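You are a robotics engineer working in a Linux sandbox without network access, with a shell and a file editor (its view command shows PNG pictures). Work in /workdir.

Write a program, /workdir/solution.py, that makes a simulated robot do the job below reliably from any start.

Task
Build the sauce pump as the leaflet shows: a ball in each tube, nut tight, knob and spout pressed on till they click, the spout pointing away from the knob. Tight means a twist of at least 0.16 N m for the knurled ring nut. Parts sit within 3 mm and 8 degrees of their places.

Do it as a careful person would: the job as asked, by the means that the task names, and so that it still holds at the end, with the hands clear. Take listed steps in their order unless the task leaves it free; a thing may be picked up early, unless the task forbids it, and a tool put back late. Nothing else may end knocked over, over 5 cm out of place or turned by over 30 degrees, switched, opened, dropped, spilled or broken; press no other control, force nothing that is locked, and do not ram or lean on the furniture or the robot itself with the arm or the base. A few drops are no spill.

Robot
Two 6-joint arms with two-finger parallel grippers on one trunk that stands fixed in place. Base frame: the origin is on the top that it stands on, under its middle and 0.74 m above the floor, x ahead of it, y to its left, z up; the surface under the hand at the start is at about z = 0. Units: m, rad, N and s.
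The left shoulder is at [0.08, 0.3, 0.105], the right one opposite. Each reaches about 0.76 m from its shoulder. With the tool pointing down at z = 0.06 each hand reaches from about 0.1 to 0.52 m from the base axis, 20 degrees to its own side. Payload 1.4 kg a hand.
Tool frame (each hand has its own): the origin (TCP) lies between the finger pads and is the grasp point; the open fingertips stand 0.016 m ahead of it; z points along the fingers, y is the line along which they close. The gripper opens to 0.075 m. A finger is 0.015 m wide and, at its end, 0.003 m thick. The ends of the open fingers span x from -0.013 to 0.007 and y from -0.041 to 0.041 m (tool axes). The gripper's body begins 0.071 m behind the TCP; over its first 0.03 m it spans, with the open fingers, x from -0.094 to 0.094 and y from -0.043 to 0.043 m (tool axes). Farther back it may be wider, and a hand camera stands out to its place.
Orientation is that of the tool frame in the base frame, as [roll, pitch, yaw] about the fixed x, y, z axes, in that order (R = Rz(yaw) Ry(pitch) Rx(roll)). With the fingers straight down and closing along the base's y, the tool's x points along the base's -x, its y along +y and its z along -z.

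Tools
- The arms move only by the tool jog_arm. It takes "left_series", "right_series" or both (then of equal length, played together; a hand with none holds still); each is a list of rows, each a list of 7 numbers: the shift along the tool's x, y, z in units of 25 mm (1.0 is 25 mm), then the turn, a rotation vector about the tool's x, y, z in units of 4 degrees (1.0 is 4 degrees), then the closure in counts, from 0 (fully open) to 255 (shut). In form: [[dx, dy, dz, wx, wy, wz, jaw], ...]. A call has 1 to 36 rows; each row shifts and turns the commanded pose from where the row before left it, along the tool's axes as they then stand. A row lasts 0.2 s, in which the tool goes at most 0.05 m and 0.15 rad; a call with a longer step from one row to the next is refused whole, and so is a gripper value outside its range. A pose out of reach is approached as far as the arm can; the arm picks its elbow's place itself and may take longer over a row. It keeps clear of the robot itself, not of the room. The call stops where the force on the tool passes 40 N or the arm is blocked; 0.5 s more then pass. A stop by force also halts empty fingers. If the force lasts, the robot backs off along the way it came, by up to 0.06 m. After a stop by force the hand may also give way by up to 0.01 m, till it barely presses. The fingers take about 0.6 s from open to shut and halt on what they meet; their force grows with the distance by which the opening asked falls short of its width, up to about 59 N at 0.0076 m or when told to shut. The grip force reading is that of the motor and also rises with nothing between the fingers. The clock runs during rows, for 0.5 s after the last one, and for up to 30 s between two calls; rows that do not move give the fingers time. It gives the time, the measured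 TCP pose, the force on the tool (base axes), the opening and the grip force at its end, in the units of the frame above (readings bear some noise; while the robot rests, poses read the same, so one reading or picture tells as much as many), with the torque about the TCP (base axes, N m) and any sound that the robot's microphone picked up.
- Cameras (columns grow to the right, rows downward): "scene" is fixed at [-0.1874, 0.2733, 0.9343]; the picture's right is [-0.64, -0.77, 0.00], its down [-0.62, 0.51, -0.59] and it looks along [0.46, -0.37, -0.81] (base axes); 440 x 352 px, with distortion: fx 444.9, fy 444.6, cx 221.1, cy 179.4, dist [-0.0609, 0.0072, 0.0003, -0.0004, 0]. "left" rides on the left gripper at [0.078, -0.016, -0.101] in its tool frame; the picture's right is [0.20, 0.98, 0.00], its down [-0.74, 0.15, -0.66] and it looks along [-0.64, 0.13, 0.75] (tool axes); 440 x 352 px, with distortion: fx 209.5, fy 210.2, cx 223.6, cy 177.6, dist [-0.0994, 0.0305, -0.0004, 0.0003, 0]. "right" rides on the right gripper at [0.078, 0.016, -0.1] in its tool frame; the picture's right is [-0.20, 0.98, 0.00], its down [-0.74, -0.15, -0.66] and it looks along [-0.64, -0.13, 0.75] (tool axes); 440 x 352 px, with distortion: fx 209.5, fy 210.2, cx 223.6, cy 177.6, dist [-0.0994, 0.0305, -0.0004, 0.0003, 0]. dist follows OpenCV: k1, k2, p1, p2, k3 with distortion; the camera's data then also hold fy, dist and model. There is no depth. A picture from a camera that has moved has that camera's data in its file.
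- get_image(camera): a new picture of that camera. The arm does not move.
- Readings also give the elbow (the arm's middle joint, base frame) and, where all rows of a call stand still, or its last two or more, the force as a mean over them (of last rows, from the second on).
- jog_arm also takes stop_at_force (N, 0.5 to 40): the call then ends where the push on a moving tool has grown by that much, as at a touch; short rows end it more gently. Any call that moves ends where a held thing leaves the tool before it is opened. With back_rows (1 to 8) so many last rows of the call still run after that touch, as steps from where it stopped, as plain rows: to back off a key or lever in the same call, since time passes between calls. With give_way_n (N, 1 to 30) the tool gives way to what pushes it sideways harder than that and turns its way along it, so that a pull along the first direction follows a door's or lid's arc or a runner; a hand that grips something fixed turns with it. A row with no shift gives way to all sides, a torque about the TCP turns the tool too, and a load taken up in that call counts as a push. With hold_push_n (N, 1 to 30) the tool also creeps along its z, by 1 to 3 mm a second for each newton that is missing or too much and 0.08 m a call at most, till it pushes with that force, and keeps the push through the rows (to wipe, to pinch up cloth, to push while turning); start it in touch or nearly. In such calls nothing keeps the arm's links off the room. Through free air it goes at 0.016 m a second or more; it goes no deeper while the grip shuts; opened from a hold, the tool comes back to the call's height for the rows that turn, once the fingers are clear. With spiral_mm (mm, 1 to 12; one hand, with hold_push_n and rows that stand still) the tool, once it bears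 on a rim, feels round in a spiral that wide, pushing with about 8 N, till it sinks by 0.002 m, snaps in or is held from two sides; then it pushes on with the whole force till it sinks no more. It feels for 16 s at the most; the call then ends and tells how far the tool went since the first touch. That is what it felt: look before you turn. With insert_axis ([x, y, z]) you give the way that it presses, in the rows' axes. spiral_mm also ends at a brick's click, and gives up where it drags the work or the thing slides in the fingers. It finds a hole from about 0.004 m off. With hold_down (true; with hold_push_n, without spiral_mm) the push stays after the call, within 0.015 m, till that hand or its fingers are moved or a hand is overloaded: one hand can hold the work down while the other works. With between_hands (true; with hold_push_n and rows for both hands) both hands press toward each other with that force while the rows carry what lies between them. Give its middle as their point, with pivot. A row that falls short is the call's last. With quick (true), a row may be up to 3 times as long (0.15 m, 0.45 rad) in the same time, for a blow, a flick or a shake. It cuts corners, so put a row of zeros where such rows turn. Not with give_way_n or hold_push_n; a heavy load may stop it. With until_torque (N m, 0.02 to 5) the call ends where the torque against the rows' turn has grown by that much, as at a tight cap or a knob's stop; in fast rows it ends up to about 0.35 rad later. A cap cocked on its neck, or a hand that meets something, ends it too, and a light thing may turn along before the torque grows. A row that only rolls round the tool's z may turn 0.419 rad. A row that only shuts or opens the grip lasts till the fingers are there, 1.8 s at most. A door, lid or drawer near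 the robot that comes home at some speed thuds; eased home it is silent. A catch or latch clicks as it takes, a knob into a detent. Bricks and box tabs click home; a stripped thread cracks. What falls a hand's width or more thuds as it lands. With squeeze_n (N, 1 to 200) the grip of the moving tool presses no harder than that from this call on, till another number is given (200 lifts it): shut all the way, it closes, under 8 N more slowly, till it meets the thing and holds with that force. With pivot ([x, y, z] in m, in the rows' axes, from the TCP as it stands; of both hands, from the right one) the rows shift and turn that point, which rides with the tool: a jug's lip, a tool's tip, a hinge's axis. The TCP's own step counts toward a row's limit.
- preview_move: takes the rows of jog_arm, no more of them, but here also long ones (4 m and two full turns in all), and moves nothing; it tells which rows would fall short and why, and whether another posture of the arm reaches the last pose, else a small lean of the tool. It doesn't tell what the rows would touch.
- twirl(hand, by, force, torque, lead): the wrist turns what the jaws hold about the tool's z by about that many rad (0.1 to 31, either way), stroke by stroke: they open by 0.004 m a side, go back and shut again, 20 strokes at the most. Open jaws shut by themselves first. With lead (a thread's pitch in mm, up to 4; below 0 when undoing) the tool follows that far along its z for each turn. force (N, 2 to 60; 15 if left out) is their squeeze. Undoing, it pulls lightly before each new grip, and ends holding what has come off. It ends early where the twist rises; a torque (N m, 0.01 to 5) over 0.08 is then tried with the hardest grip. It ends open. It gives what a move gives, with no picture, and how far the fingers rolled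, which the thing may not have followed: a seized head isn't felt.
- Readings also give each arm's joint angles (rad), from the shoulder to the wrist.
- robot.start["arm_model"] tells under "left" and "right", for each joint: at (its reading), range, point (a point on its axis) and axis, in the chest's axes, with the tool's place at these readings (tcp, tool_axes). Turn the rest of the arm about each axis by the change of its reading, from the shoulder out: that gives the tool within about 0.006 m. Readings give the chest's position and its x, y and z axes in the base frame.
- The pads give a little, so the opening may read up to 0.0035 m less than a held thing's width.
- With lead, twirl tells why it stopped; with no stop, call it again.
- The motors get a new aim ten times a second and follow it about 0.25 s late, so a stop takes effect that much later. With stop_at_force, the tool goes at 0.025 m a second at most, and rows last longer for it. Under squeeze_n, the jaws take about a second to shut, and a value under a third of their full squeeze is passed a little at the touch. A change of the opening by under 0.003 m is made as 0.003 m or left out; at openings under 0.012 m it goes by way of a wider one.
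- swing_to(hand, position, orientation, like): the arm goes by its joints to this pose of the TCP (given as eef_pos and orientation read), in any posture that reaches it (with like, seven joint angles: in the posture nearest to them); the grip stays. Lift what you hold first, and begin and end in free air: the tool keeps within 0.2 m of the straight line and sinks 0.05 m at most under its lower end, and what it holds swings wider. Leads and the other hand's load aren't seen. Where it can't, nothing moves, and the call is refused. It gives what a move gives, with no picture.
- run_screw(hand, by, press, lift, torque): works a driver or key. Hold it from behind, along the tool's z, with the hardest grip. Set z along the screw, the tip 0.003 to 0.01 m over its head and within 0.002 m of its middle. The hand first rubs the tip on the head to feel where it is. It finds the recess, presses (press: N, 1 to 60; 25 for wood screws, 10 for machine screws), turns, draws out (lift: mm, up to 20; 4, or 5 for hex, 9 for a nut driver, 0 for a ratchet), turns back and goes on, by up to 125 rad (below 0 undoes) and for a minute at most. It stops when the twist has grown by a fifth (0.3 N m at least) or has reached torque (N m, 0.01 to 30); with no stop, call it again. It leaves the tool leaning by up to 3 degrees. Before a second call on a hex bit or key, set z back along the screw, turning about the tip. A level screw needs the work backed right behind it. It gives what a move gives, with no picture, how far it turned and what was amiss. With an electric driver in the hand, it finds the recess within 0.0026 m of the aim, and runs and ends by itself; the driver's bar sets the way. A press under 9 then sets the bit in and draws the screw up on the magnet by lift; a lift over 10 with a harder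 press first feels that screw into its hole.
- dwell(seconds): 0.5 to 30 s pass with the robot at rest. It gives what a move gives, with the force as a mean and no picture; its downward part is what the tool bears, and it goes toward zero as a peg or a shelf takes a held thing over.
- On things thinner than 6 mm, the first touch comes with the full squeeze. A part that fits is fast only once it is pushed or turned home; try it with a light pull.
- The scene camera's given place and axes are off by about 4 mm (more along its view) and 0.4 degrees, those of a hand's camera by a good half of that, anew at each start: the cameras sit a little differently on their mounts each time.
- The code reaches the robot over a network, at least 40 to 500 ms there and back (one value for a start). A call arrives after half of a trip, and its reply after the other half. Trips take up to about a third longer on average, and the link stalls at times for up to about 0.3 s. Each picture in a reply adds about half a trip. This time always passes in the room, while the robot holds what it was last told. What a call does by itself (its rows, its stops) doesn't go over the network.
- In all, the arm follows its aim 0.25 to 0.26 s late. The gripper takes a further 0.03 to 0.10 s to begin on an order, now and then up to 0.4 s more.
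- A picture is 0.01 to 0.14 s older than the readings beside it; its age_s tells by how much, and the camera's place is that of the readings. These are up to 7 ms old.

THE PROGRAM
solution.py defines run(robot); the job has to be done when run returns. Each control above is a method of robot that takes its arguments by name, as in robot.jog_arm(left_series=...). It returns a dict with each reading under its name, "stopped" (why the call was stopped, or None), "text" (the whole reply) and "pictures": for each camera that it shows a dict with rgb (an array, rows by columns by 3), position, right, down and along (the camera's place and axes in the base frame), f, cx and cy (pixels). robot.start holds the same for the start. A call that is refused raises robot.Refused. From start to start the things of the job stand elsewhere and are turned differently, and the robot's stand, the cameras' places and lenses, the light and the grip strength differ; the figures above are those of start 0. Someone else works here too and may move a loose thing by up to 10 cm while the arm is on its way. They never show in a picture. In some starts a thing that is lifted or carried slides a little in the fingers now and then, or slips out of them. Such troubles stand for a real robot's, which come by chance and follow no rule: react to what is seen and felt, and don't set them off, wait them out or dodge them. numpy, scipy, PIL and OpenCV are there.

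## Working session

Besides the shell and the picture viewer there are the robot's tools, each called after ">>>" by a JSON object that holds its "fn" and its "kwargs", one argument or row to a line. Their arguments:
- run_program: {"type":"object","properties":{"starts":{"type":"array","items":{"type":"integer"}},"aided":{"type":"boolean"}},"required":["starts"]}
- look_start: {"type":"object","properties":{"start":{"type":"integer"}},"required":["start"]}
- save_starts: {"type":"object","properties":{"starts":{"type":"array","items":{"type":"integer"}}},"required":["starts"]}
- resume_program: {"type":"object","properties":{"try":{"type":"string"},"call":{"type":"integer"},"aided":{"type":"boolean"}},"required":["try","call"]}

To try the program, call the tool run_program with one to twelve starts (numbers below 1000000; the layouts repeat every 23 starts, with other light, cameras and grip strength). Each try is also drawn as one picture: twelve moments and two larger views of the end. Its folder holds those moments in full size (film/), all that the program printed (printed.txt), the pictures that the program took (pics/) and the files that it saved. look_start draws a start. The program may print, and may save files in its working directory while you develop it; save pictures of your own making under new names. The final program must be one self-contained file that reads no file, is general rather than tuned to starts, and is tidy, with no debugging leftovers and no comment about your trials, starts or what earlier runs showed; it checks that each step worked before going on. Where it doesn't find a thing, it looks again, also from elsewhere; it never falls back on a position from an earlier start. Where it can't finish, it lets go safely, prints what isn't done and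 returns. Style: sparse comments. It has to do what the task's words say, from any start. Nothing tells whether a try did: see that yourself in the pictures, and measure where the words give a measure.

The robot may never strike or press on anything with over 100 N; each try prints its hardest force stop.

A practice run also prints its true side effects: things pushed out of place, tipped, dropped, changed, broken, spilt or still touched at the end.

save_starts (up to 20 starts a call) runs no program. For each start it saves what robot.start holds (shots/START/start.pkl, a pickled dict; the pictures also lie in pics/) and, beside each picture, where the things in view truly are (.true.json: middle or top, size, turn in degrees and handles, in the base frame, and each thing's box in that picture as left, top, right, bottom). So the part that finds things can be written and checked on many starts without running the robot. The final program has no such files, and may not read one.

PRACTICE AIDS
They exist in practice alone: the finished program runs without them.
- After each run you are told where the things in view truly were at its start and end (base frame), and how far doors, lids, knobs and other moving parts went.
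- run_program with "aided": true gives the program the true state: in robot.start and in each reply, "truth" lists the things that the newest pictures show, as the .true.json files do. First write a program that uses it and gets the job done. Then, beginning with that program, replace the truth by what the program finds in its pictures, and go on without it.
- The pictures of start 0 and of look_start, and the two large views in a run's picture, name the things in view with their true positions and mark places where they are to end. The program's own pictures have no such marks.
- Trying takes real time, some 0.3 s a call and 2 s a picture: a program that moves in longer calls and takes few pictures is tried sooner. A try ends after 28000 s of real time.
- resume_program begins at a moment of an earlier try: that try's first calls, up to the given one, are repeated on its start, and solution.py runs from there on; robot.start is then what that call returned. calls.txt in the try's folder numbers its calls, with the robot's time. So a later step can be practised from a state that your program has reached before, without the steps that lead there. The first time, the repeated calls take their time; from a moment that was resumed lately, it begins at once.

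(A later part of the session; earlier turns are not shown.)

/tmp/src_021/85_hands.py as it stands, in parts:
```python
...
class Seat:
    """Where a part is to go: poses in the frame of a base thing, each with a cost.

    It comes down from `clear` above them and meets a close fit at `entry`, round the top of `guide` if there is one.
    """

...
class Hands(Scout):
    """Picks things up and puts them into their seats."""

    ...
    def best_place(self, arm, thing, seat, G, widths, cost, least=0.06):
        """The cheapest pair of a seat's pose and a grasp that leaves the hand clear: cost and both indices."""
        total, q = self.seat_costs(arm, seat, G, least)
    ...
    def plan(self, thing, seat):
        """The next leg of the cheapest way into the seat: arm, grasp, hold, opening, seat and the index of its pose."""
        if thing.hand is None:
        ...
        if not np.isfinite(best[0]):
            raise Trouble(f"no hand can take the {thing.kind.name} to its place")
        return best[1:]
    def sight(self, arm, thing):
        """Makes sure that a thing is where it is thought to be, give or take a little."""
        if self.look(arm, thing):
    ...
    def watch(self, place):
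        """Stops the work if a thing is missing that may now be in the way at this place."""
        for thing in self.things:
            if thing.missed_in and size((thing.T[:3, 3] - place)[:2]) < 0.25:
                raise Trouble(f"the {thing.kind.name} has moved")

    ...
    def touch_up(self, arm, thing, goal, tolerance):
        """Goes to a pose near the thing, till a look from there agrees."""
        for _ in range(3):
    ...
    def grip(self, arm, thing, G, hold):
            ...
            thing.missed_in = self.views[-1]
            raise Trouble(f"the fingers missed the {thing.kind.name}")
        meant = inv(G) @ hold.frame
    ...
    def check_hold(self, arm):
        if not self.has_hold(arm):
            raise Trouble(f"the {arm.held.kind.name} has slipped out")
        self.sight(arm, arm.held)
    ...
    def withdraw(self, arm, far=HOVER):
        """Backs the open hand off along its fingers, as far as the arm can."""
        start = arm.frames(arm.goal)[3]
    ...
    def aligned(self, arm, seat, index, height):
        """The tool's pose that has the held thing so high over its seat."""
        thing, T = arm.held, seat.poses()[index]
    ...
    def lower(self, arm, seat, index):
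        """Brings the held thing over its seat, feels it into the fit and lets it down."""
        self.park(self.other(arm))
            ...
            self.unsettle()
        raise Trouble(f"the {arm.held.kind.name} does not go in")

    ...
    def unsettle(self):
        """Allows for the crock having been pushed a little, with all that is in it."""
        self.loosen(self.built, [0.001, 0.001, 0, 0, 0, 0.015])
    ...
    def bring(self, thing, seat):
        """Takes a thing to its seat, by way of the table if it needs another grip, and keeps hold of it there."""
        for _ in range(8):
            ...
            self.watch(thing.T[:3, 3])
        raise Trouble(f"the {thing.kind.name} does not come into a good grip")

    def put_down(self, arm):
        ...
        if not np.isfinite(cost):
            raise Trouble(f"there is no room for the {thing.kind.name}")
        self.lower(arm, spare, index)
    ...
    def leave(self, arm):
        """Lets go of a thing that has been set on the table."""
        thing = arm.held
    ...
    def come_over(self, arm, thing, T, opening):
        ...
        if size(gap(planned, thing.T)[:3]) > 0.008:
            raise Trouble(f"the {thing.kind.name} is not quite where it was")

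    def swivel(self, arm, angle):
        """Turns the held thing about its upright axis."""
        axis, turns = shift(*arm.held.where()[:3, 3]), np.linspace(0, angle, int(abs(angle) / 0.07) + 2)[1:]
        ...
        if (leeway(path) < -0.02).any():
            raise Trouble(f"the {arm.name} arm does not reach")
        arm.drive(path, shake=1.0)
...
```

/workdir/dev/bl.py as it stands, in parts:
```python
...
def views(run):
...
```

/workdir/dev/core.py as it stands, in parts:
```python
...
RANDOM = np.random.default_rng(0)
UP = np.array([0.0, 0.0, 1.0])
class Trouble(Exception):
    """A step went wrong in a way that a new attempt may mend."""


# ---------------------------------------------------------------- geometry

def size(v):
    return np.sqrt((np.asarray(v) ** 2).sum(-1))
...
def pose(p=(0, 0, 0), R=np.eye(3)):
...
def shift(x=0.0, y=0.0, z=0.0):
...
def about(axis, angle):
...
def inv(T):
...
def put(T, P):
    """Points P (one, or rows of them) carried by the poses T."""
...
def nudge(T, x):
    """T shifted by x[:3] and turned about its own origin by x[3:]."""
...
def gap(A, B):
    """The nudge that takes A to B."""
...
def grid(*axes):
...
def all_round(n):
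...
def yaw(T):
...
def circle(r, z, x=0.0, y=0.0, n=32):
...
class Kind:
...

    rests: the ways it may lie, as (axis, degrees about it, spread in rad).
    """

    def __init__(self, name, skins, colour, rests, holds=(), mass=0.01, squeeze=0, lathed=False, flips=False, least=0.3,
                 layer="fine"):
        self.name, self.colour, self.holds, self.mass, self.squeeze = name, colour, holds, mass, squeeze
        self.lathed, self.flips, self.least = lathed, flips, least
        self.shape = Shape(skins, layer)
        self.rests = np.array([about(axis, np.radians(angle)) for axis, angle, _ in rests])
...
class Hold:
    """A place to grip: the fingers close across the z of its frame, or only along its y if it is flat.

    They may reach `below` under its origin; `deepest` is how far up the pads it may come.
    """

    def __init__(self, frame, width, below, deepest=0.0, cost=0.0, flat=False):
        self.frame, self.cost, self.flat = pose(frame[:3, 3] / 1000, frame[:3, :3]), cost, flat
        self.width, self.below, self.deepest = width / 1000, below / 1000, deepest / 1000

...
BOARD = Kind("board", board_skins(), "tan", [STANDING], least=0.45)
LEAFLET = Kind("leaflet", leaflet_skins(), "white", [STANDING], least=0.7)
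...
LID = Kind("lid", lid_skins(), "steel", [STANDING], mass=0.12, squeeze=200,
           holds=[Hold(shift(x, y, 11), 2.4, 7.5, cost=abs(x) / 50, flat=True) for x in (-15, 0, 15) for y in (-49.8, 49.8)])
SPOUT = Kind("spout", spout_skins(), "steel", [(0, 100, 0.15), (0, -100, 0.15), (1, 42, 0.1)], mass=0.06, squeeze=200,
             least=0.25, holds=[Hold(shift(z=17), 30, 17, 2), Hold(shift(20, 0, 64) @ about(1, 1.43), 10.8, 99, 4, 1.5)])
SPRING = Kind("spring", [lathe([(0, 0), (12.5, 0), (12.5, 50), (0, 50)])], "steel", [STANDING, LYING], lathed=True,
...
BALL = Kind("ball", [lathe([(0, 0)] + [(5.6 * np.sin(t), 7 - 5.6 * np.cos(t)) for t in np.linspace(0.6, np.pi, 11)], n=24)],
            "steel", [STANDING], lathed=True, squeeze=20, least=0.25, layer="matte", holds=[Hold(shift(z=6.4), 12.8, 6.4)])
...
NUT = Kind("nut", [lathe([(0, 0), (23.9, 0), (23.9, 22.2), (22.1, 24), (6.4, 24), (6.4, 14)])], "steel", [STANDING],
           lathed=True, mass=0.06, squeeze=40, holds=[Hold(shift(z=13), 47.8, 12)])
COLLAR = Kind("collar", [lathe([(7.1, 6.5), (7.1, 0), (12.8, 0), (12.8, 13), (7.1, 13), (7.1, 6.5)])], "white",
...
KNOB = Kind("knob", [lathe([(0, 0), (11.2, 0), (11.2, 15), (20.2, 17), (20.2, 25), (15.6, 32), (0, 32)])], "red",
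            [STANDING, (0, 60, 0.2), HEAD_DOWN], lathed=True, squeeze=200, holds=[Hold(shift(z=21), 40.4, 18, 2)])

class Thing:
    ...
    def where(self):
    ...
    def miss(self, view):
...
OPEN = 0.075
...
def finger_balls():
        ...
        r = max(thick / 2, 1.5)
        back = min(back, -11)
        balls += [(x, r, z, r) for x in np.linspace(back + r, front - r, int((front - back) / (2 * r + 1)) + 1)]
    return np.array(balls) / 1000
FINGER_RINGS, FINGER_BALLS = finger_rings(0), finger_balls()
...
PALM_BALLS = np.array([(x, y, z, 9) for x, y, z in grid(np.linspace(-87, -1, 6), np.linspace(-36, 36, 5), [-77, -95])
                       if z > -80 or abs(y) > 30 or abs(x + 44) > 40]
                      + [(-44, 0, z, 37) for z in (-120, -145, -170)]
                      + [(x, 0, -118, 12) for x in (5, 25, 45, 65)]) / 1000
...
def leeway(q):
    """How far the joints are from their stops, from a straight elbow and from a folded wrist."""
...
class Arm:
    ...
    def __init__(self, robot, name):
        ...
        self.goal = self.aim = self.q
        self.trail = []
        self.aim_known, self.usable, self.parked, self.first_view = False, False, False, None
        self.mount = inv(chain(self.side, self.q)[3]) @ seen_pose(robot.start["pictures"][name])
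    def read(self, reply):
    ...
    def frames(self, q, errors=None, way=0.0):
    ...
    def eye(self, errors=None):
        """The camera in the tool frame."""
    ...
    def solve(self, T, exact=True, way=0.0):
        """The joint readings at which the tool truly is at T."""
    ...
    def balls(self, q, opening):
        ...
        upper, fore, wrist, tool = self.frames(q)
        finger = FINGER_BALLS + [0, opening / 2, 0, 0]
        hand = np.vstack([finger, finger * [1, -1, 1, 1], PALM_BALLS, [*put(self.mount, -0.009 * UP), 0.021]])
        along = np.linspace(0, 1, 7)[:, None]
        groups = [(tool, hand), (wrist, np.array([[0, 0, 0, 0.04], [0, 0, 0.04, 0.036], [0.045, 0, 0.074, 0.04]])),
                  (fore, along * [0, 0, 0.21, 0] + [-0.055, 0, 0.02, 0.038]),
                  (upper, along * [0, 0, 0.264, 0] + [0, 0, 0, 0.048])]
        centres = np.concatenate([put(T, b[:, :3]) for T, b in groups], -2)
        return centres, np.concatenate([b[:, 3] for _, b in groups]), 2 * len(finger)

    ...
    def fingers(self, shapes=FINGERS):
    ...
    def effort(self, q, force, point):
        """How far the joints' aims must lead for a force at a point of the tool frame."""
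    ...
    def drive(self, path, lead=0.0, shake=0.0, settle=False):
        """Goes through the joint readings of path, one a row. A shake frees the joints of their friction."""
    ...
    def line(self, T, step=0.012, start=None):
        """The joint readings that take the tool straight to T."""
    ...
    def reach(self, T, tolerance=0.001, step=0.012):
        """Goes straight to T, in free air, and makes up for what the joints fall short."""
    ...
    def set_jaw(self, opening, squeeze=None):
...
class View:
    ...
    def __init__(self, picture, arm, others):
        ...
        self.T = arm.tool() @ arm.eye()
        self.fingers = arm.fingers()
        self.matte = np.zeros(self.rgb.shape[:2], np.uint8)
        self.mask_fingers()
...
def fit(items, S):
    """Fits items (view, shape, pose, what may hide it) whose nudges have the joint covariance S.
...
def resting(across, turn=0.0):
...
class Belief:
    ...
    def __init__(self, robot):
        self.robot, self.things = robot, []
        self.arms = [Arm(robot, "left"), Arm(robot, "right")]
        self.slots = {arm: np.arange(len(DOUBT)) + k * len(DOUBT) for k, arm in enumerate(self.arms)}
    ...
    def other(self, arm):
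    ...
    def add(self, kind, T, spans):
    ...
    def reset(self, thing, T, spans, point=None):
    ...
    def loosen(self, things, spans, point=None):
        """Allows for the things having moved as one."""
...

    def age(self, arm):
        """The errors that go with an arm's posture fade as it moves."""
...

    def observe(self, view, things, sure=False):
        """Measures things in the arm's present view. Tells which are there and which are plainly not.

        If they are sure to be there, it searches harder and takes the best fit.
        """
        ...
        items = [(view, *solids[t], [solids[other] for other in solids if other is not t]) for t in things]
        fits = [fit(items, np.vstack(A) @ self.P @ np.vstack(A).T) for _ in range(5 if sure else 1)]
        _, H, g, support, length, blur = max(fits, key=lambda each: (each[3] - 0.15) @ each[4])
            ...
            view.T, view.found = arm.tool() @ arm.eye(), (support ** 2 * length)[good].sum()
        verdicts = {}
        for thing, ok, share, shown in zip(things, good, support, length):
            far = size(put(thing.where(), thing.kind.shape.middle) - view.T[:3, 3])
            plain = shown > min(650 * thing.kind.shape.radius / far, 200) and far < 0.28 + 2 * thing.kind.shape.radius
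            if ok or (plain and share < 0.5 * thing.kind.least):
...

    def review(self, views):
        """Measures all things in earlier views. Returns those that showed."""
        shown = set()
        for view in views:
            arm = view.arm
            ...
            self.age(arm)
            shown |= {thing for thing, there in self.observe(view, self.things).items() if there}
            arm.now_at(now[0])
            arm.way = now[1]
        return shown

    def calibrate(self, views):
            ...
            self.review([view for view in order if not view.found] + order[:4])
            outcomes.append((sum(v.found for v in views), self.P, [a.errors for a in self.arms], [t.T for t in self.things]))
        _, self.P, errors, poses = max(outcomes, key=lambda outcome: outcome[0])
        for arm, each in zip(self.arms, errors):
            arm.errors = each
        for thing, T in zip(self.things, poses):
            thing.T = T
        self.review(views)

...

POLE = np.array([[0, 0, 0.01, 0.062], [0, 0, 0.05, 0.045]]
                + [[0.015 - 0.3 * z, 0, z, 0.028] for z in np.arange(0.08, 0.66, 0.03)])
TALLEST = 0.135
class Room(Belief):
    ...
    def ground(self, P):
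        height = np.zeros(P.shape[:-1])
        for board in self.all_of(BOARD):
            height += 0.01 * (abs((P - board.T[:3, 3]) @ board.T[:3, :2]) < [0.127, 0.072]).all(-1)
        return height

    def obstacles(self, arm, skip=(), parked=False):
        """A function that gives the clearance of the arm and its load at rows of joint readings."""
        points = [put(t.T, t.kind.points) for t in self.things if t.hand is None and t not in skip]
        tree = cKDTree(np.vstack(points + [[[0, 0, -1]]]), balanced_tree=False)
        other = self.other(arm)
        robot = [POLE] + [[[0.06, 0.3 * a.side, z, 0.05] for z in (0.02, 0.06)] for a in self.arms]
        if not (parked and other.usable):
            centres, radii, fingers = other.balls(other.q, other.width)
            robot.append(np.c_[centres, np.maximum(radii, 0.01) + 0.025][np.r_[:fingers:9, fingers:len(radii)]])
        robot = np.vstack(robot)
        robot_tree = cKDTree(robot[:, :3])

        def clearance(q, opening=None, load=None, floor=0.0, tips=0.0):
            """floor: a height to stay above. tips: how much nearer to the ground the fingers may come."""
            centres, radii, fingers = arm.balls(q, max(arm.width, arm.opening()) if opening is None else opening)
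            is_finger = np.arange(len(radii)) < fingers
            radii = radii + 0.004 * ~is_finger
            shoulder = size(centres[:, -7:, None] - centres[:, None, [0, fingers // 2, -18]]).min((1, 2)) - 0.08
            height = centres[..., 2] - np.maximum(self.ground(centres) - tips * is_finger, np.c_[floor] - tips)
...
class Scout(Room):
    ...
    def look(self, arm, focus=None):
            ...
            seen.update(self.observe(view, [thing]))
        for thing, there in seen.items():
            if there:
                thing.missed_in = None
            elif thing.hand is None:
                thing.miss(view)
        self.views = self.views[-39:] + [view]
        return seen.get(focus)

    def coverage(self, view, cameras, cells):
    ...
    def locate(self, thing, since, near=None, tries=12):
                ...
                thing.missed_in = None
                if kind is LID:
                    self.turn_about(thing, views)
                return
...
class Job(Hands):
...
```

```bash
cd /workdir && cat dev/ed.py && cp -r src /tmp/src_023 && dev/py - <<'E'
from ed import *
# ---- parts
sub('30','''    def __init__(self, name, skins, colour, rests, holds=(), mass=0.01, squeeze=0, lathed=False, flips=False, least=0.3,
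                 layer="fine"):
        self.name, self.colour, self.holds, self.mass, self.squeeze = name, colour, holds, mass, squeeze
        self.lathed, self.flips, self.least = lathed, flips, least
''','''    def __init__(self, name, skins, colour, rests, holds=(), turning=None, mass=0.01, squeeze=0, lathed=False, flips=False,
                 least=0.3, layer="fine"):
        self.name, self.colour, self.holds, self.turning = name, colour, holds, turning
        self.mass, self.squeeze, self.lathed, self.flips, self.least = mass, squeeze, lathed, flips, least
''')
sub('30','''    rests: the ways it may lie, as (axis, degrees about it, spread in rad).
''','''    rests: the ways it may lie, as (axis, degrees about it, spread in rad). turning: the hold to turn or press it by.
    least: the share of its outline that a picture has to confirm.
''')
sub('30','''    They may reach `below` under its origin; `deepest` is how far up the pads it may come.
''','''    They may reach `below` under its origin; `deepest` is how far up the pads it may come. A weak hold only does for
    moving a thing about on the table.
''')
sub('30','''cost=0.0, flat=False):
        self.frame, self.cost, self.flat = pose(frame[:3, 3] / 1000, frame[:3, :3]), cost, flat
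''','''cost=0.0, flat=False, weak=False):
        self.frame, self.cost, self.flat, self.weak = pose(frame[:3, 3] / 1000, frame[:3, :3]), cost, flat, weak
''')
sub('30','''[(0, 100, 0.15), (0, -100, 0.15), (1, 42, 0.1)], mass=0.06, squeeze=200,
             least=0.25, holds=[Hold(shift(z=17), 30, 17, 2), Hold(shift(20, 0, 64) @ about(1, 1.43), 10.8, 99, 4, 1.5)])''',
'''[(0, 105, 0.15), (0, -105, 0.15), (1, 42, 0.1)], mass=0.06, squeeze=200,
             holds=[Hold(shift(z=17), 30, 17, 2), Hold(shift(20, 0, 64) @ about(1, 1.43), 10.8, 99, 4, 1.5, weak=True)],
             turning=Hold(shift(9, 0, 56), 10.8, 16, flat=True), least=0.25)''')
sub('30','''holds=[Hold(shift(z=13), 47.8, 12)])''','''holds=[Hold(shift(z=13), 47.8, 12)], turning=Hold(shift(z=25), 47.8, 24))''')
sub('30','''lathed=True, squeeze=200, holds=[Hold(shift(z=21), 40.4, 18, 2)])''','''lathed=True, squeeze=200, holds=[Hold(shift(z=21), 40.4, 18, 2)],
            turning=Hold(shift(z=21), 40.4, 18))''')
sub('10','''    """A step went wrong in a way that a new attempt may mend."""
''','''    """A step went wrong in a way that a new attempt may mend."""


class Spoilt(Trouble):
    """A step went wrong for good."""
''')
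# ---- arm
sub('40','''        back = min(back, -11)
''','''        back = min(back, np.interp(z, [-58, -38, -18, 10], [-94, -58, -33, -11]))  # with the web behind the finger
''')
sub('40','''        self.trail = []
        self.aim_known''','''        self.trail, self.mishaps = [], []
        self.aim_known''')
sub('40','''        finger = FINGER_BALLS + [0, opening / 2, 0, 0]
        hand = np.vstack([finger, finger * [1, -1, 1, 1], PALM_BALLS, [*put(self.mount, -0.009 * UP), 0.021]])
        along = np.linspace(0, 1, 7)[:, None]
        groups = [(tool, hand), (wrist, np.array([[0, 0, 0, 0.04], [0, 0, 0.04, 0.036], [0.045, 0, 0.074, 0.04]])),
''','''        along = np.linspace(0, 1, 7)[:, None]
        groups = [(tool @ shift(y=opening / 2), FINGER_BALLS), (tool @ shift(y=-opening / 2), FINGER_BALLS * [1, -1, 1, 1]),
                  (tool, np.vstack([PALM_BALLS, [*put(self.mount, -0.009 * UP), 0.021]])),
                  (wrist, np.array([[0, 0, 0, 0.04], [0, 0, 0.04, 0.036], [0.045, 0, 0.074, 0.04]])),
''')
sub('40','''for _, b in groups]), 2 * len(finger)''','''for _, b in groups]), 2 * len(FINGER_BALLS)''')
sub('50','''        self.fingers = arm.fingers()
''','''        self.fingers, self.shares = arm.fingers(), {}
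''')
# ---- belief
sub('60','''        self.robot, self.things = robot, []
''','''        self.robot, self.things, self.built = robot, [], []
''')
sub('60','''    def age(self, arm):''','''    def snapshot(self):
        return self.P.copy(), [arm.errors.copy() for arm in self.arms], [thing.T for thing in self.things]

    def restore(self, snapshot):
        self.P, errors, poses = snapshot
        for arm, each in zip(self.arms, errors):
            arm.errors = each
        for thing, T in zip(self.things, poses):
            thing.T = T

    def age(self, arm):''')
sub('60','''    def observe(self, view, things, sure=False):''','''    def observe(self, view, things, sure=0):''')
sub('60','''        If they are sure to be there, it searches harder and takes the best fit.''','''        If they are sure to be there, it takes the best of that many fits.''')
sub('60','''for _ in range(5 if sure else 1)]''','''for _ in range(max(sure, 1))]''')
sub('60','''        verdicts = {}
        for thing, ok, share, shown in zip(things, good, support, length):
''','''        verdicts = {}
        for thing, ok, share, shown in zip(things, good, support, length):
            view.shares[thing] = share, shown
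''')
sub('60','''    def review(self, views):''','''    def share(self, view, things):
        """How much of the things' outlines the view has confirmed, and their length in pixels."""
        support, length = np.reshape([view.shares.get(thing, (0, 0)) for thing in things], (-1, 2)).T
        return support @ length / (length.sum() + 1e-9), length.sum()

    def refit(self, view, things, spans, point=None, margin=0.08, farthest=0.03):
        """Fits things anew as if they had moved as one, and keeps the outcome if it is clearly better."""
        before, kept, first, share = self.snapshot(), (dict(view.shares), view.T), things[0].T, self.share(view, things)[0]
        point = first[:3, 3] if point is None else point
        self.loosen(things, spans, point)
        found = any(self.observe(view, things, 1 if share > 0.5 else 3).values())
        moved = size(put(things[0].T @ inv(first), point) - point)
        if found and moved < farthest and self.share(view, things)[0] > max(share + 0.08, things[0].kind.least + margin):
            return True
        self.restore(before)
        view.shares, view.T = kept
        return False

    def review(self, views):''')
sub('60','''            outcomes.append((sum(v.found for v in views), self.P, [a.errors for a in self.arms], [t.T for t in self.things]))
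        _, self.P, errors, poses = max(outcomes, key=lambda outcome: outcome[0])
        for arm, each in zip(self.arms, errors):
            arm.errors = each
        for thing, T in zip(self.things, poses):
            thing.T = T
''','''            outcomes.append((sum(view.found for view in views), self.snapshot()))
        self.restore(max(outcomes, key=lambda outcome: outcome[0])[1])
''')
sub('60','''        """Measures all things in earlier views. Returns those that showed."""
        shown = set()
''','''        """Measures all things in earlier views."""
''')
sub('60','''            shown |= {thing for thing, there in self.observe(view, self.things).items() if there}
''','''            self.observe(view, self.things)
''')
sub('60','''            arm.way = now[1]
        return shown
''','''            arm.way = now[1]
''')
# ---- room
sub('70','''POLE = np.array([[0, 0, 0.01, 0.062], [0, 0, 0.05, 0.045]]
''','''POLE = np.array([[0, 0, 0.01, 0.062], [0, 0, 0.05, 0.045]] + [[-0.03, y, 0.03, 0.06] for y in np.linspace(-0.24, 0.24, 9)]
''')
sub('70','''            radii = radii + 0.004 * ~is_finger
''','''            radii = radii + 0.005 * ~is_finger + 0.003 * (is_finger & (radii > 0.005))
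''')
# ---- find
sub('80','''        for thing, there in seen.items():
            if there:
                thing.missed_in = None
            elif thing.hand is None:
                thing.miss(view)
        self.views = self.views[-39:] + [view]
        return seen.get(focus)
''','''        for board in self.all_of(BOARD):
            share, length = self.share(view, [board])
            if share < BOARD.least and length > 300 and self.refit(view, [board], resting(0.004, 0.04)):
                seen[board] = True
        verdicts = {t: there for t, there in seen.items() if t.hand is None and t.kind is not LEAFLET and t not in self.built}
        share, length = self.share(view, self.pump())
        if length > 200 and any(t in seen for t in self.built):
            verdicts[self.built[0]] = share > 0.22
        for thing, there in verdicts.items():
            if there:
                thing.missed_in = None
            else:
                thing.miss(view)
        self.views = self.views[-39:] + [view]
        return seen.get(focus)

    def pump(self):
        """The crock and all that rides in it."""
        return [thing for thing in self.built if thing.hand is None]
''')
sub('80','''                if kind is LID:
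                    self.turn_about(thing, views)''','''                if kind in (LID, BOARD):
                    self.turn_about(thing, views)''')
E
cat > /tmp/new85.py <<'E'
# ---------------------------------------------------------------- handling things

TIPS = np.array([[0.006, 0, 0.016], [-0.009, 0, 0.016], [-0.02, 0, 0]])
FLANKS = np.array([[-0.096, 0, -0.054], [0.097, 0, -0.09]])  # the ends of the fingers' webs, and the camera
HOVER = 0.05
HOPS = np.array([(0, 0), (0, 0), (2.2, 0), (-2.2, 0), (0, 2), (0, -2), (4.2, 0), (-4.2, 0)]) / 1000
WIGGLES = [(0.0015, 0, 0, 2), (0.0025, 0, 0.1, 3), (0.001, 0.07, 0, 4), (0.003, 0.1, 0.1, 4)]  # radius, tilt, twist, push
TIGHT = 0.36  # N m at the wrist; well over what is asked, since the reading is rough


class Seat:
    """Where a part is to go: poses in the frame of a base thing, each with a cost.

    It comes down from `clear` above them and meets a close fit at `entry`, round the top of `guide` if there is one.
    """

    def __init__(self, base, T, entry, clear=None, cost=0.0, guide=None, tolerance=0.0008):
        self.tolerance, self.aside = tolerance, np.zeros(2)
        self.base, self.T, self.entry, self.clear, self.guide = base, T, entry, clear or entry, guide
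        self.cost = cost + np.zeros(len(T))

    def poses(self):
        return self.T if self.base is None else self.base.T @ self.T


class Grasps:
    """Ways to grip a kind: the tool's poses in its frame, the holds and the costs."""

    def __init__(self, T, holds, cost):
        self.T, self.holds, self.cost = T, holds, cost
        self.widths, self.weak = np.array([hold.width for hold in holds]), np.array([hold.weak for hold in holds], bool)

    @classmethod
    def lying(cls, kind, T, ground):
        """The grasps of a thing at T; ground gives the height of what is under given points."""
        rows = []
        for hold in kind.holds:
            frame = T @ hold.frame
            level = np.arctan2(-frame[2, 1], -frame[2, 0]) if abs(frame[2, 2]) < 0.97 and not hold.flat else 0.0
            a = grid(level + all_round(2 if hold.flat else 24), np.radians(np.arange(-150, 151, 5 if hold.flat else 7.5)))
            G = about(2, a[:, 0]) @ about(1, np.pi + a[:, 1]) @ shift(0.002)
            W = frame @ G
            down = np.maximum(-W[:, 2, 2], 0.1)
            tips = put(W, np.vstack([TIPS + [0, y * (hold.width / 2 + 0.003), 0] for y in (-1, 1)]))
            depth = np.maximum((ground(tips).max(1) + 0.001 - put(W, TIPS)[..., 2].min(1)) / down, hold.deepest)
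            depth = np.maximum(depth, (-hold.below - put(G, TIPS)[..., 2].min(1)) / np.maximum(-G[:, 2, 2], 0.3))
            swing = (np.cross(put(T, kind.shape.middle) - frame[:3, 3], UP) * W[:, :3, 1]).sum(1)
            cost = hold.cost + 1.5 * (1 - down) + 4 * abs(W[:, 2, 1]) + 150 * kind.mass * abs(swing) + (depth / 0.012) ** 4
            flanks = put(W @ shift(z=-depth), FLANKS)[..., 2].min(1) - 0.045 * abs(W[:, 2, 1])
            good = (down > 0.45) & (abs(W[:, 2, 1]) < 0.55) & (depth < 0.0135) & (flanks > 0.004)
            rows.append(((hold.frame @ G @ shift(z=-depth))[good], np.full(good.sum(), hold), cost[good]))
        return cls(*(np.concatenate(part) for part in zip(*rows)))


def strain(arm, poses, least=0.05):
    """A cost for the arm's taking all of these poses of the tool, and its joint readings at them."""
    q = np.array([arm.solve(T, exact=False) for T in poses])
    room, fold = leeway(q).min(0), (q[0, ..., 4] - np.pi / 2) ** 2
    cost = 0.06 / np.maximum(room, 0.01) + 0.5 * (fold + fold ** 2) + 0.4 * q[0, ..., 1].clip(0) ** 2
    cost = cost + 3 * np.maximum(poses[0][..., 2, :3] @ arm.mount[:3, 2] + 0.4, 0)  # a level view tells little
    for mishap in arm.mishaps:
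        cost = cost + 1.5 * np.exp(-(size(q[1] - mishap) / 0.5) ** 2)
    return np.where(room > least, cost, np.inf), q


def over(T, height):
    return shift(z=height) @ T


class Planner(Scout):
    """Chooses the arm, the grasp and the place."""

    def pick_costs(self, arm, thing, T, grasps, check=True):
        """The cost of each grasp of the thing if it lay at T, and the opening that it leaves room for."""
        W = T[..., None, :, :] @ grasps.T
        cost, q = strain(arm, [W, W @ shift(z=-HOVER), over(W, 0.03)])
        cost, opening = cost + grasps.cost, np.zeros(cost.shape)
        if check:
            clearance, best = self.obstacles(arm, {thing: T}, parked=True), np.full(len(cost), np.inf)
            for spare in (0.02, 0.012, 0.007):
                i = np.flatnonzero(np.isfinite(cost) & (best > 0.3))
                if len(i):
                    exact, wide = arm.solve(W[i]), grasps.widths[i] + spare
                    room = np.minimum(clearance(exact, wide, tips=0.008), clearance((exact + q[1, i]) / 2, wide, tips=0.008))
                    tight = np.where(room > 0.001, 0.004 / np.maximum(room, 1e-4) - 0.4, np.inf)
                    opening[i], best[i] = np.where(tight < best[i], wide, opening[i]), np.minimum(best[i], tight)
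            cost = cost + best
        return cost, opening

    def seat_costs(self, arm, thing, seat, grasps, least=0.06):
        """The cost of each pose of a seat with each grasp, and a function that adds to it for want of room."""
        W = seat.poses()[:, None] @ grasps.T
        cost, q = strain(arm, [W, over(W, seat.clear + 0.012)], least)
        cost = cost + seat.cost[:, None] + 1.5 * (1 + W[..., 2, 2]) + np.where(grasps.weak & (seat.base is not None), np.inf, 0)
        clearance = self.obstacles(arm, {thing: None}, parked=True)

        def checked(m, g):
            room = clearance(arm.solve(over(W[m, g], 0.003)), grasps.widths[g] + 0.008, tips=0.008)
            room = np.minimum(room, clearance(q[1, m, g], grasps.widths[g]))
            return np.where(room > 0, cost[m, g] + 0.002 / np.maximum(room, 0.001), np.inf)

        return cost, checked

    def best_place(self, arm, thing, seat, grasps, extra, least=0.06):
        """The cheapest pair of a seat's pose and a grasp that leaves the hand clear: cost and both indices."""
        cost, checked = self.seat_costs(arm, thing, seat, grasps, least)
        total, best = cost + extra, (np.inf, 0, 0)
        order = np.argsort(total.ravel())[:min(np.isfinite(total).sum(), 1500)]
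        for first in range(0, len(order), 60):
            m, g = np.unravel_index(order[first:first + 60], total.shape)
            if total[m[0], g[0]] > best[0] - 0.1:
                break
            value = checked(m, g) + extra[g]
            best = min(best, (value.min(), m[value.argmin()], g[value.argmin()]))
        return best

    def rests_for(self, thing):
        """The rests in which a thing can be set down: the one that it had, and else standing."""
        kind, T = thing.kind, thing.T if thing.hand is None else thing.lay
        if not kind.lathed:
            T = kind.rests[(kind.rests[:, 2, :3] @ T[2, :3]).argmax()]
        rests = [T] if kind is SPOUT else [np.eye(4)] + [T] * bool(T[2, 2] < 0.6)
        return [shift(*-put(T, kind.shape.middle)[:2], -put(T, kind.corners)[:, 2].min()) @ T for T in rests]

    def spare_places(self, thing, T):
        """Free places on the table for a thing in the rest T."""
        spots = RANDOM.uniform([0.16, -0.55, 0], [0.5, 0.4, 0], (900, 3))
        M = pose(spots) @ about(2, RANDOM.uniform(0, 2 * np.pi, len(spots))) @ T
        taken = cKDTree(np.vstack([put(t.where(), t.kind.points)[:, :2] for t in self.things if t is not thing]
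                                  + [circle(0.1, 0, x, y)[:, :2] for x, y in ((0, 0), (0.06, 0.3), (0.06, -0.3))]))
        P = put(M, thing.kind.corners)
        room = taken.query(P[..., :2], distance_upper_bound=0.07)[0].clip(0, 0.07).min(1)
        room = np.minimum(room, taken.query(spots[:, :2])[0] - 0.7 * size(P - spots[:, None])[..., :2].min(1))
        good = np.flatnonzero((room > 0.02) & self.on_table(P).all(1) & (self.before_wall(spots) > 0.22))[:150]
        return Seat(None, M[good], 0, 0.02, 0.03 / room[good], tolerance=0.002)

    def seating(self, arm, thing, seat, grasps):
        """For each grasp, about the least that it costs to take the thing into its seat."""
        cost, checked = self.seat_costs(arm, thing, seat, grasps)
        least = np.full(len(grasps.T), np.inf)
        for m in np.argsort(cost, 0)[:8]:
            g = np.flatnonzero(cost[m, np.arange(len(m))] < least - 0.5)
            if len(g):
                least[g] = np.minimum(least[g], checked(m[g], g))
        return least

    def plan(self, thing, seat):
        """The next leg of the cheapest way into the seat: arm, grasp, hold, opening, seat and the index of its pose."""
        arms = [arm for arm in self.arms if arm.usable]
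        if thing.hand is None:
            grasps, least = Grasps.lying(thing.kind, thing.T, self.ground), 0.06
            picks = {arm: self.pick_costs(arm, thing, thing.T, grasps) for arm in arms}
        else:
            grasps, least = Grasps(inv(thing.T)[None], [thing.hold], 0), 0.015
            picks = {thing.hand: (np.zeros(1), np.zeros(1))}

        def leg(to):
            places = [(*self.best_place(arm, thing, to, grasps, cost, least), arm) for arm, (cost, _) in picks.items()]
            cost, m, g, arm = min(places, key=lambda place: place[0])
            return cost, arm, grasps.T[g], grasps.holds[g], picks[arm][1][g], to, m

        options = [leg(seat)]
        for rest in self.rests_for(thing) if options[0][0] > (6 if thing.hand is None else 20) else []:
            spare, again = self.spare_places(thing, rest), Grasps.lying(thing.kind, rest, lambda P: 0 * P[..., 2])
            ends, own, tried = {arm: self.seating(arm, thing, seat, again) for arm in arms}, spare.cost + 0.5, set()

            def onward(T, check):
                costs = [self.pick_costs(arm, thing, T, again, check)[0] + end for arm, end in ends.items()]
                return np.min(costs, (0, -1), initial=40)

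            spare.cost = own + onward(spare.T, False)
            for _ in range(6):
                option = leg(spare)
                if option[-1] in tried or not np.isfinite(option[0]):
                    break
                tried.add(option[-1])
                spare.cost[option[-1]] = own[option[-1]] + onward(spare.T[option[-1]], True) - 0.5
            options.append(leg(spare))
        best = min(options, key=lambda option: option[0])
        if not np.isfinite(best[0]):
            raise Trouble(f"no hand can take the {thing.kind.name} to its place")
        return best[1:]

    def round_grip(self, thing, stand, turns):
        """The best arm, and its tool's poses in the frame stand, to grip an upright thing and turn it through these angles."""
        hold, options = thing.kind.turning, []
        a = grid(all_round(2 if hold.flat else 48), np.radians(np.arange(-60, 61, 3 if hold.flat else 6)))
        G = about(2, turns) @ (hold.frame @ about(2, a[:, 0]) @ about(1, np.pi + a[:, 1]) @ shift(0.002))[:, None]
        W, wide = stand @ G, hold.width + 0.02
        for arm in (each for each in self.arms if each.usable):
            with_it, without = (self.obstacles(arm, moved, parked=True) for moved in ({}, {thing: None}))
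            cost, q = strain(arm, [W, W @ shift(z=-0.025)])
            smooth = (abs(np.diff(q[0], axis=1)) < 0.5).all((1, 2))
            cost = np.where(smooth, cost.mean(1) + 3 * abs(a[:, 1]), np.inf)
            i = np.argsort(cost)[:min(np.isfinite(cost).sum(), 400)]
            if len(i):
                near = np.minimum(*(with_it(arm.solve(T), wide) for T in (W[i, 0], W[i, 0] @ shift(z=-0.025))))
                for k, room in list(zip(i[near > 0.002], near[near > 0.002]))[:60]:
                    room = min(room, without(arm.solve(W[k]), wide).min())
                    if room > 0.002:
                        options.append((cost[k] + 0.008 / room, arm, G[k]))
        return min(options, key=lambda option: option[0], default=(0, None, None))[1:]


class Hands(Planner):
    """Picks things up and puts them into their seats."""

    def __init__(self, robot):
        super().__init__(robot)
        self.intent = None  # the arm and the posture that the latest move to some work was meant for

    def sight(self, arm, thing):
        """Makes sure that a thing is where it is thought to be, give or take a little."""
        there, view, turns = self.look(arm, thing), self.views[-1], thing.kind is not BALL
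        if thing.hand is not None:
            spans = [0.004, 0, 0.004, 0.03 * turns, 0.15 * turns, 0.05 * turns]
            return self.refit(view, [thing], spans, thing.contact, 0.13, 0.011) or there
        if thing in self.built:
            return self.follow_pump() or there
        if self.refit(view, [thing], resting(0.005, 0.1 * (not thing.kind.lathed))):
            thing.missed_in, there = None, True
        return there

    def follow_pump(self):
        """Tells whether the newest view shows that the crock has been pushed, and keeps up with it."""
        pushed = self.refit(self.views[-1], self.pump(), [0.007, 0.007, 0, 0, 0, 0.12], margin=0.05)
        if pushed:
            self.built[0].missed_in = None
        return pushed

    def unsettle(self):
        """Allows for the crock having been pushed a little, with all that is in it."""
        self.loosen(self.pump(), [0.001, 0.001, 0, 0, 0, 0.015])
        for thing in self.pump()[1:]:
            self.loosen([thing], [0.0004, 0.0004, 0.0002, 0.004, 0.004, 0.006 * (not thing.kind.lathed)])

    def watch(self, place):
        """Stops the work if a thing is missing that may now be in the way at this place."""
        for thing in self.things:
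            if thing.missed_in and size((thing.T[:3, 3] - place)[:2]) < 0.25:
                raise Trouble(f"the {thing.kind.name} has moved")

    def go_to(self, arm, T):
        self.park(self.other(arm))
        self.intent = arm, arm.solve(T)
        self.travel(arm, self.intent[1])

    def come_over(self, arm, thing, T, opening):
        arm.jaw, planned = 255 * (1 - opening / OPEN), thing.T
        self.go_to(arm, T)
        if not self.sight(arm, thing) and thing not in self.built:
            thing.miss(self.views[-1])
        self.watch(planned[:3, 3])
        if size(gap(planned, thing.T)[:3]) > 0.008:
            raise Trouble(f"the {thing.kind.name} is not quite where it was")

    def pick(self, arm, thing, G, hold, opening):
        self.come_over(arm, thing, thing.T @ G @ shift(z=-HOVER), opening)
        if self.obstacles(arm)(arm.solve(thing.T @ G)[None], opening, tips=0.008)[0] < -0.002:
            raise Trouble(f"there is no room to grip the {thing.kind.name}")
        self.touch_up(arm, thing, lambda: thing.T @ G @ shift(z=-0.022), 0.002)
        self.touch_up(arm, thing, lambda: thing.T @ G, 0.0013)
        posts = np.vstack([put(t.T, t.kind.points) for t in self.built]) - thing.T[:3, 3]
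        self.grip(arm, thing, G, hold)
        for board in self.all_of(BOARD):
            self.loosen([board], np.multiply(resting(0.001, 0.006), size(board.T[:3, 3] - thing.lay[:3, 3]) < 0.17))
        arm.trail = []
        arm.drive(arm.line(over(arm.frames(arm.goal)[3], posts[size(posts[:, :2]) < 0.015, 2].max(initial=0.02) + 0.01), 0.008))
        arm.trail = []
        self.check_hold(arm)

    def touch_up(self, arm, thing, goal, tolerance):
        """Goes to a pose near the thing, till a look from there agrees."""
        for _ in range(3):
            arm.reach(goal(), tolerance)
            if thing.hand is None:
                self.look(arm, thing)
                thing.missed_in = None
            else:
                self.check_hold(arm)
            self.watch(arm.tool()[:3, 3])
            if size(gap(arm.tool(), goal())[:3]) < 1.4 * tolerance:
                break

    def grip(self, arm, thing, G, hold):
        tool = arm.tool()
        arm.set_jaw(0, thing.kind.squeeze)
        if abs(arm.width - hold.width + 0.0015) > 0.004:
            self.release(arm, hold.width + 0.02)
            thing.missed_in = self.views[-1]
            raise Trouble(f"the fingers missed the {thing.kind.name}")
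        meant = inv(G) @ hold.frame
        T = nudge(meant, gap(meant, inv(tool) @ thing.T @ hold.frame) * [1, 0, 1, 0, 1, 0]) @ inv(hold.frame)
        thing.lay, thing.hand, thing.hold, thing.contact, arm.held = thing.T, arm, hold, meant[:3, 3], thing
        droop = 0.01 + 0.3 * thing.kind.mass * (thing not in self.built)
        spans = [0.0012, 0.0003, 0.0012] + [0 if thing.kind is BALL else turn for turn in (droop, droop + 0.02, droop)]
        self.reset(thing, T, spans, thing.contact)

    def has_hold(self, arm):
        return arm.width > max(arm.held.hold.width - 0.007, 0.0006)

    def check_hold(self, arm):
        if not self.has_hold(arm):
            raise Trouble(f"the {arm.held.kind.name} has slipped out")
        self.sight(arm, arm.held)

    def release(self, arm, opening):
        thing = arm.held
        if thing is not None:
            T, thing.hand, arm.held = thing.where(), None, None
            self.reset(thing, T, np.repeat([0.002, 0.03 * (thing.kind is not BALL)], 3))
            arm.bias = arm.bias / 2
        arm.set_jaw(opening)

    def withdraw(self, arm, far=HOVER):
        """Backs the open hand off along its fingers, as far as the arm can."""
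        start = arm.frames(arm.goal)[3]
        path = arm.solve(start @ shift(z=-np.arange(0.01, far + 0.005, 0.01)))
        path = path[np.cumprod(leeway(path) > 0) > 0]
        if len(path):
            arm.drive(path)
        arm.trail = []

    def aligned(self, arm, seat, index, height):
        """The tool's pose that has the held thing so high over its seat."""
        thing, T = arm.held, seat.poses()[index]
        if seat.guide is not None:
            top = put(seat.guide.T, 2 * seat.guide.kind.shape.middle)
            T = shift(*(top - T[:3, 3])[:2] * np.clip(height / seat.entry, 0, 1)) @ T
        return shift(*seat.aside, height) @ T @ inv(thing.T)

    def lower(self, arm, seat, index):
        """Brings the held thing over its seat, feels it into the fit and lets it down."""
        seat.aside = np.zeros(2)
        self.go_to(arm, self.aligned(arm, seat, index, seat.clear + 0.012))
        for k, hop in enumerate(HOPS):
            self.check_hold(arm)
            planned = seat.poses()[index]
            if seat.base is not None and self.follow_pump() and size(gap(planned, seat.poses()[index])[:3]) > 0.012:
                raise Trouble("the crock is not quite where it was")
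            self.watch(planned[:3, 3])
            if k == 0 and seat.clear > seat.entry + 0.01:
                self.touch_up(arm, arm.held, lambda: self.aligned(arm, seat, index, seat.clear + 0.006), 0.002)
            seat.aside = about(2, yaw(arm.tool()))[:2, :2] @ hop
            self.touch_up(arm, arm.held, lambda: self.aligned(arm, seat, index, seat.entry + 0.005), seat.tolerance)
            if self.sink(arm, seat, index, max(seat.entry - 0.007, 0), 0.003) and self.sink(arm, seat, index, 0, 0.006):
                return
            arm.drive(arm.line(self.aligned(arm, seat, index, seat.entry + 0.008), 0.005), shake=1.0)
            self.unsettle()
        raise Trouble(f"the {arm.held.kind.name} does not go in")

    def height(self, arm, seat, index):
        return arm.held.where()[2, 3] - seat.poses()[index][2, 3]

    def sink(self, arm, seat, index, to, slack):
        """Lets the held thing down to a height over its seat, and wiggles it where it catches."""
        for wiggle in WIGGLES + [None]:
            left = self.height(arm, seat, index)
            while left > to + 0.001:
                heights = np.linspace(left, max(to, left - 0.016), 7)[1:]
                arm.drive(arm.solve(np.array([self.aligned(arm, seat, index, h) for h in heights])), shake=1.5)
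                left = self.height(arm, seat, index)
                if heights[-1] == to or left > heights[-1] + 0.007:
                    break
            if left < to + slack or (not seat.entry and left < 0.006):
                return True
            if wiggle and seat.entry:
                self.wiggle(arm, self.aligned(arm, seat, index, left - 0.001), *wiggle)
        return False

    def wiggle(self, arm, T, radius, tilt, twist, push):
        """Circles, rocks and twists the held thing about its foot under a light push, till it drops."""
        foot, height = shift(*put(T @ arm.held.T, 0.006 * UP)), arm.held.where()[2, 3]
        a, swell = np.linspace(0, 3 * np.pi, 18), np.sin(np.linspace(0.3, np.pi, 18)) ** 0.5
        ring, small = swell * [np.cos(a), np.sin(a)], min((0.06 / arm.held.kind.shape.radius) ** 2, 1)
        x = np.c_[radius * ring.T, 0 * a, small * tilt * ring.T, small * twist * swell * np.sin(a * 4 / 3)]
        path = arm.solve(nudge(foot, x) @ inv(foot) @ T)
        for part in np.array_split(path[leeway(path) > -0.03], 2):
            if len(part) and arm.held.where()[2, 3] > height - 0.007:
                arm.drive(part, arm.effort(part, -push * UP, arm.held.T[:3, 3]), shake=1.5)

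    def bring(self, thing, seat):
        """Takes a thing to its seat, by way of the table if it needs another grip, and keeps hold of it there."""
        for _ in range(8):
            arm, G, hold, opening, to, index = self.plan(thing, seat)
            if thing.hand is None:
                self.pick(arm, thing, G, hold, opening)
                continue
            self.lower(arm, to, index)
            if to is seat:
                return arm, index
            self.leave(arm)
            self.watch(thing.T[:3, 3])
        raise Trouble(f"the {thing.kind.name} does not come into a good grip")

    def put_down(self, arm):
        thing = arm.held
        spare, grasp = self.spare_places(thing, self.rests_for(thing)[-1]), Grasps(inv(thing.T)[None], [thing.hold], 0)
        cost, index, _ = self.best_place(arm, thing, spare, grasp, np.zeros(1), 0.015)
        if not np.isfinite(cost):
            raise Trouble(f"there is no room for the {thing.kind.name}")
        self.lower(arm, spare, index)
        self.leave(arm)

    def leave(self, arm):
        """Lets go of a thing that has been set on the table."""
        thing = arm.held
        self.release(arm, thing.hold.width + 0.02)
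        self.withdraw(arm)
        self.rest(thing, thing.T, 0.003)
        if not self.sight(arm, thing):
            thing.miss(self.views[-1])

    def swivel(self, arm, angle):
        """Turns the held thing about its upright axis."""
        axis, turns = shift(*arm.held.where()[:3, 3]), np.linspace(0, angle, int(abs(angle) / 0.07) + 2)[1:]
        path = arm.solve(axis @ about(2, turns) @ inv(axis) @ arm.frames(arm.goal)[3])
        if (leeway(path) < -0.02).any():
            raise Trouble(f"the {arm.name} arm does not reach")
        arm.drive(path, shake=1.0)

E
sed -n '/    def stroke/,$p' src/85_hands.py >> /tmp/new85.py && cp /tmp/new85.py src/85_hands.py && dev/py - <<'E'
from ed import *
sub('70','''    def obstacles(self, arm, skip=(), parked=False):
        """A function that gives the clearance of the arm and its load at rows of joint readings."""
        points = [put(t.T, t.kind.points) for t in self.things if t.hand is None and t not in skip]
''','''    def obstacles(self, arm, moved=None, parked=False):
        """A function that gives the clearance of the arm and its load at rows of joint readings.

        moved: other poses for some of the things, or None for those that are to be left out.
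        """
        poses = {t: t.T for t in self.things if t.hand is None} | (moved or {})
        points = [put(T, t.kind.points) for t, T in poses.items() if T is not None]
''')
E
grep -n "sure=True\|review(" src/*.py
```

```text
def sub(f,a,b):
    f='/workdir/'+f;s=open(f).read();assert s.count(a)==1,(f,a[:80],s.count(a));open(f,'w').write(s.replace(a,b))
def cut(f,a,b,new):
    f='/workdir/'+f;s=open(f).read();assert s.count(a)==1,(f,a,s.count(a));i=s.index(a);j=s.index(b,i+1) if b else len(s);open(f,'w').write(s[:i]+new+s[j:])
src/60_belief.py:148:    def review(self, views):
src/60_belief.py:171:            self.review(order)
src/60_belief.py:172:            self.review([view for view in order if not view.found] + order[:4])
src/60_belief.py:179:        self.review(views)
src/80_find.py:385:                self.review(self.views)
src/90_job.py:76:            verdicts.append(self.observe(self.views[-1], [thing], sure=True).get(thing))
src/90_job.py:198:            if self.look_over(thing, thing.T) or self.observe(self.views[-1], [thing], sure=True).get(thing):Traceback (most recent call last):
  File "<stdin>", line 3, in <module>
  File "/workdir/dev/ed.py", line 2, in sub
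    f='/workdir/'+f;s=open(f).read();assert s.count(a)==1,(f,a[:80],s.count(a));open(f,'w').write(s.replace(a,b))
                      ~~~~^^^
FileNotFoundError: [Errno 2] No such file or directory: '/workdir/30'
Traceback (most recent call last):
  File "<stdin>", line 2, in <module>
  File "/workdir/dev/ed.py", line 2, in sub
    f='/workdir/'+f;s=open(f).read();assert s.count(a)==1,(f,a[:80],s.count(a));open(f,'w').write(s.replace(a,b))
                      ~~~~^^^
FileNotFoundError: [Errno 2] No such file or directory: '/workdir/70'
```

```bash
cd /workdir && cat > dev/ed.py <<'E'
import glob
def path(f): return glob.glob(f'/workdir/src/{f}_*.py')[0] if f.isdigit() else '/workdir/'+f
def sub(f,a,b):
    f=path(f);s=open(f).read()
    if s.count(a)!=1: print('FAILED',f,repr(a[:70]),s.count(a));return
    open(f,'w').write(s.replace(a,b))
def cut(f,a,b,new):
    f=path(f);s=open(f).read();assert s.count(a)==1,(f,a,s.count(a));i=s.index(a);j=s.index(b,i+1) if b else len(s);open(f,'w').write(s[:i]+new+s[j:])
E
ls -t /tmp/bash_jobs.$UID/ | head -3; ls /tmp/bash_jobs.$UID/$(ls -t /tmp/bash_jobs.$UID/ | sed -n 2p)
```

```text
54a6559de703
54a6559de703
```

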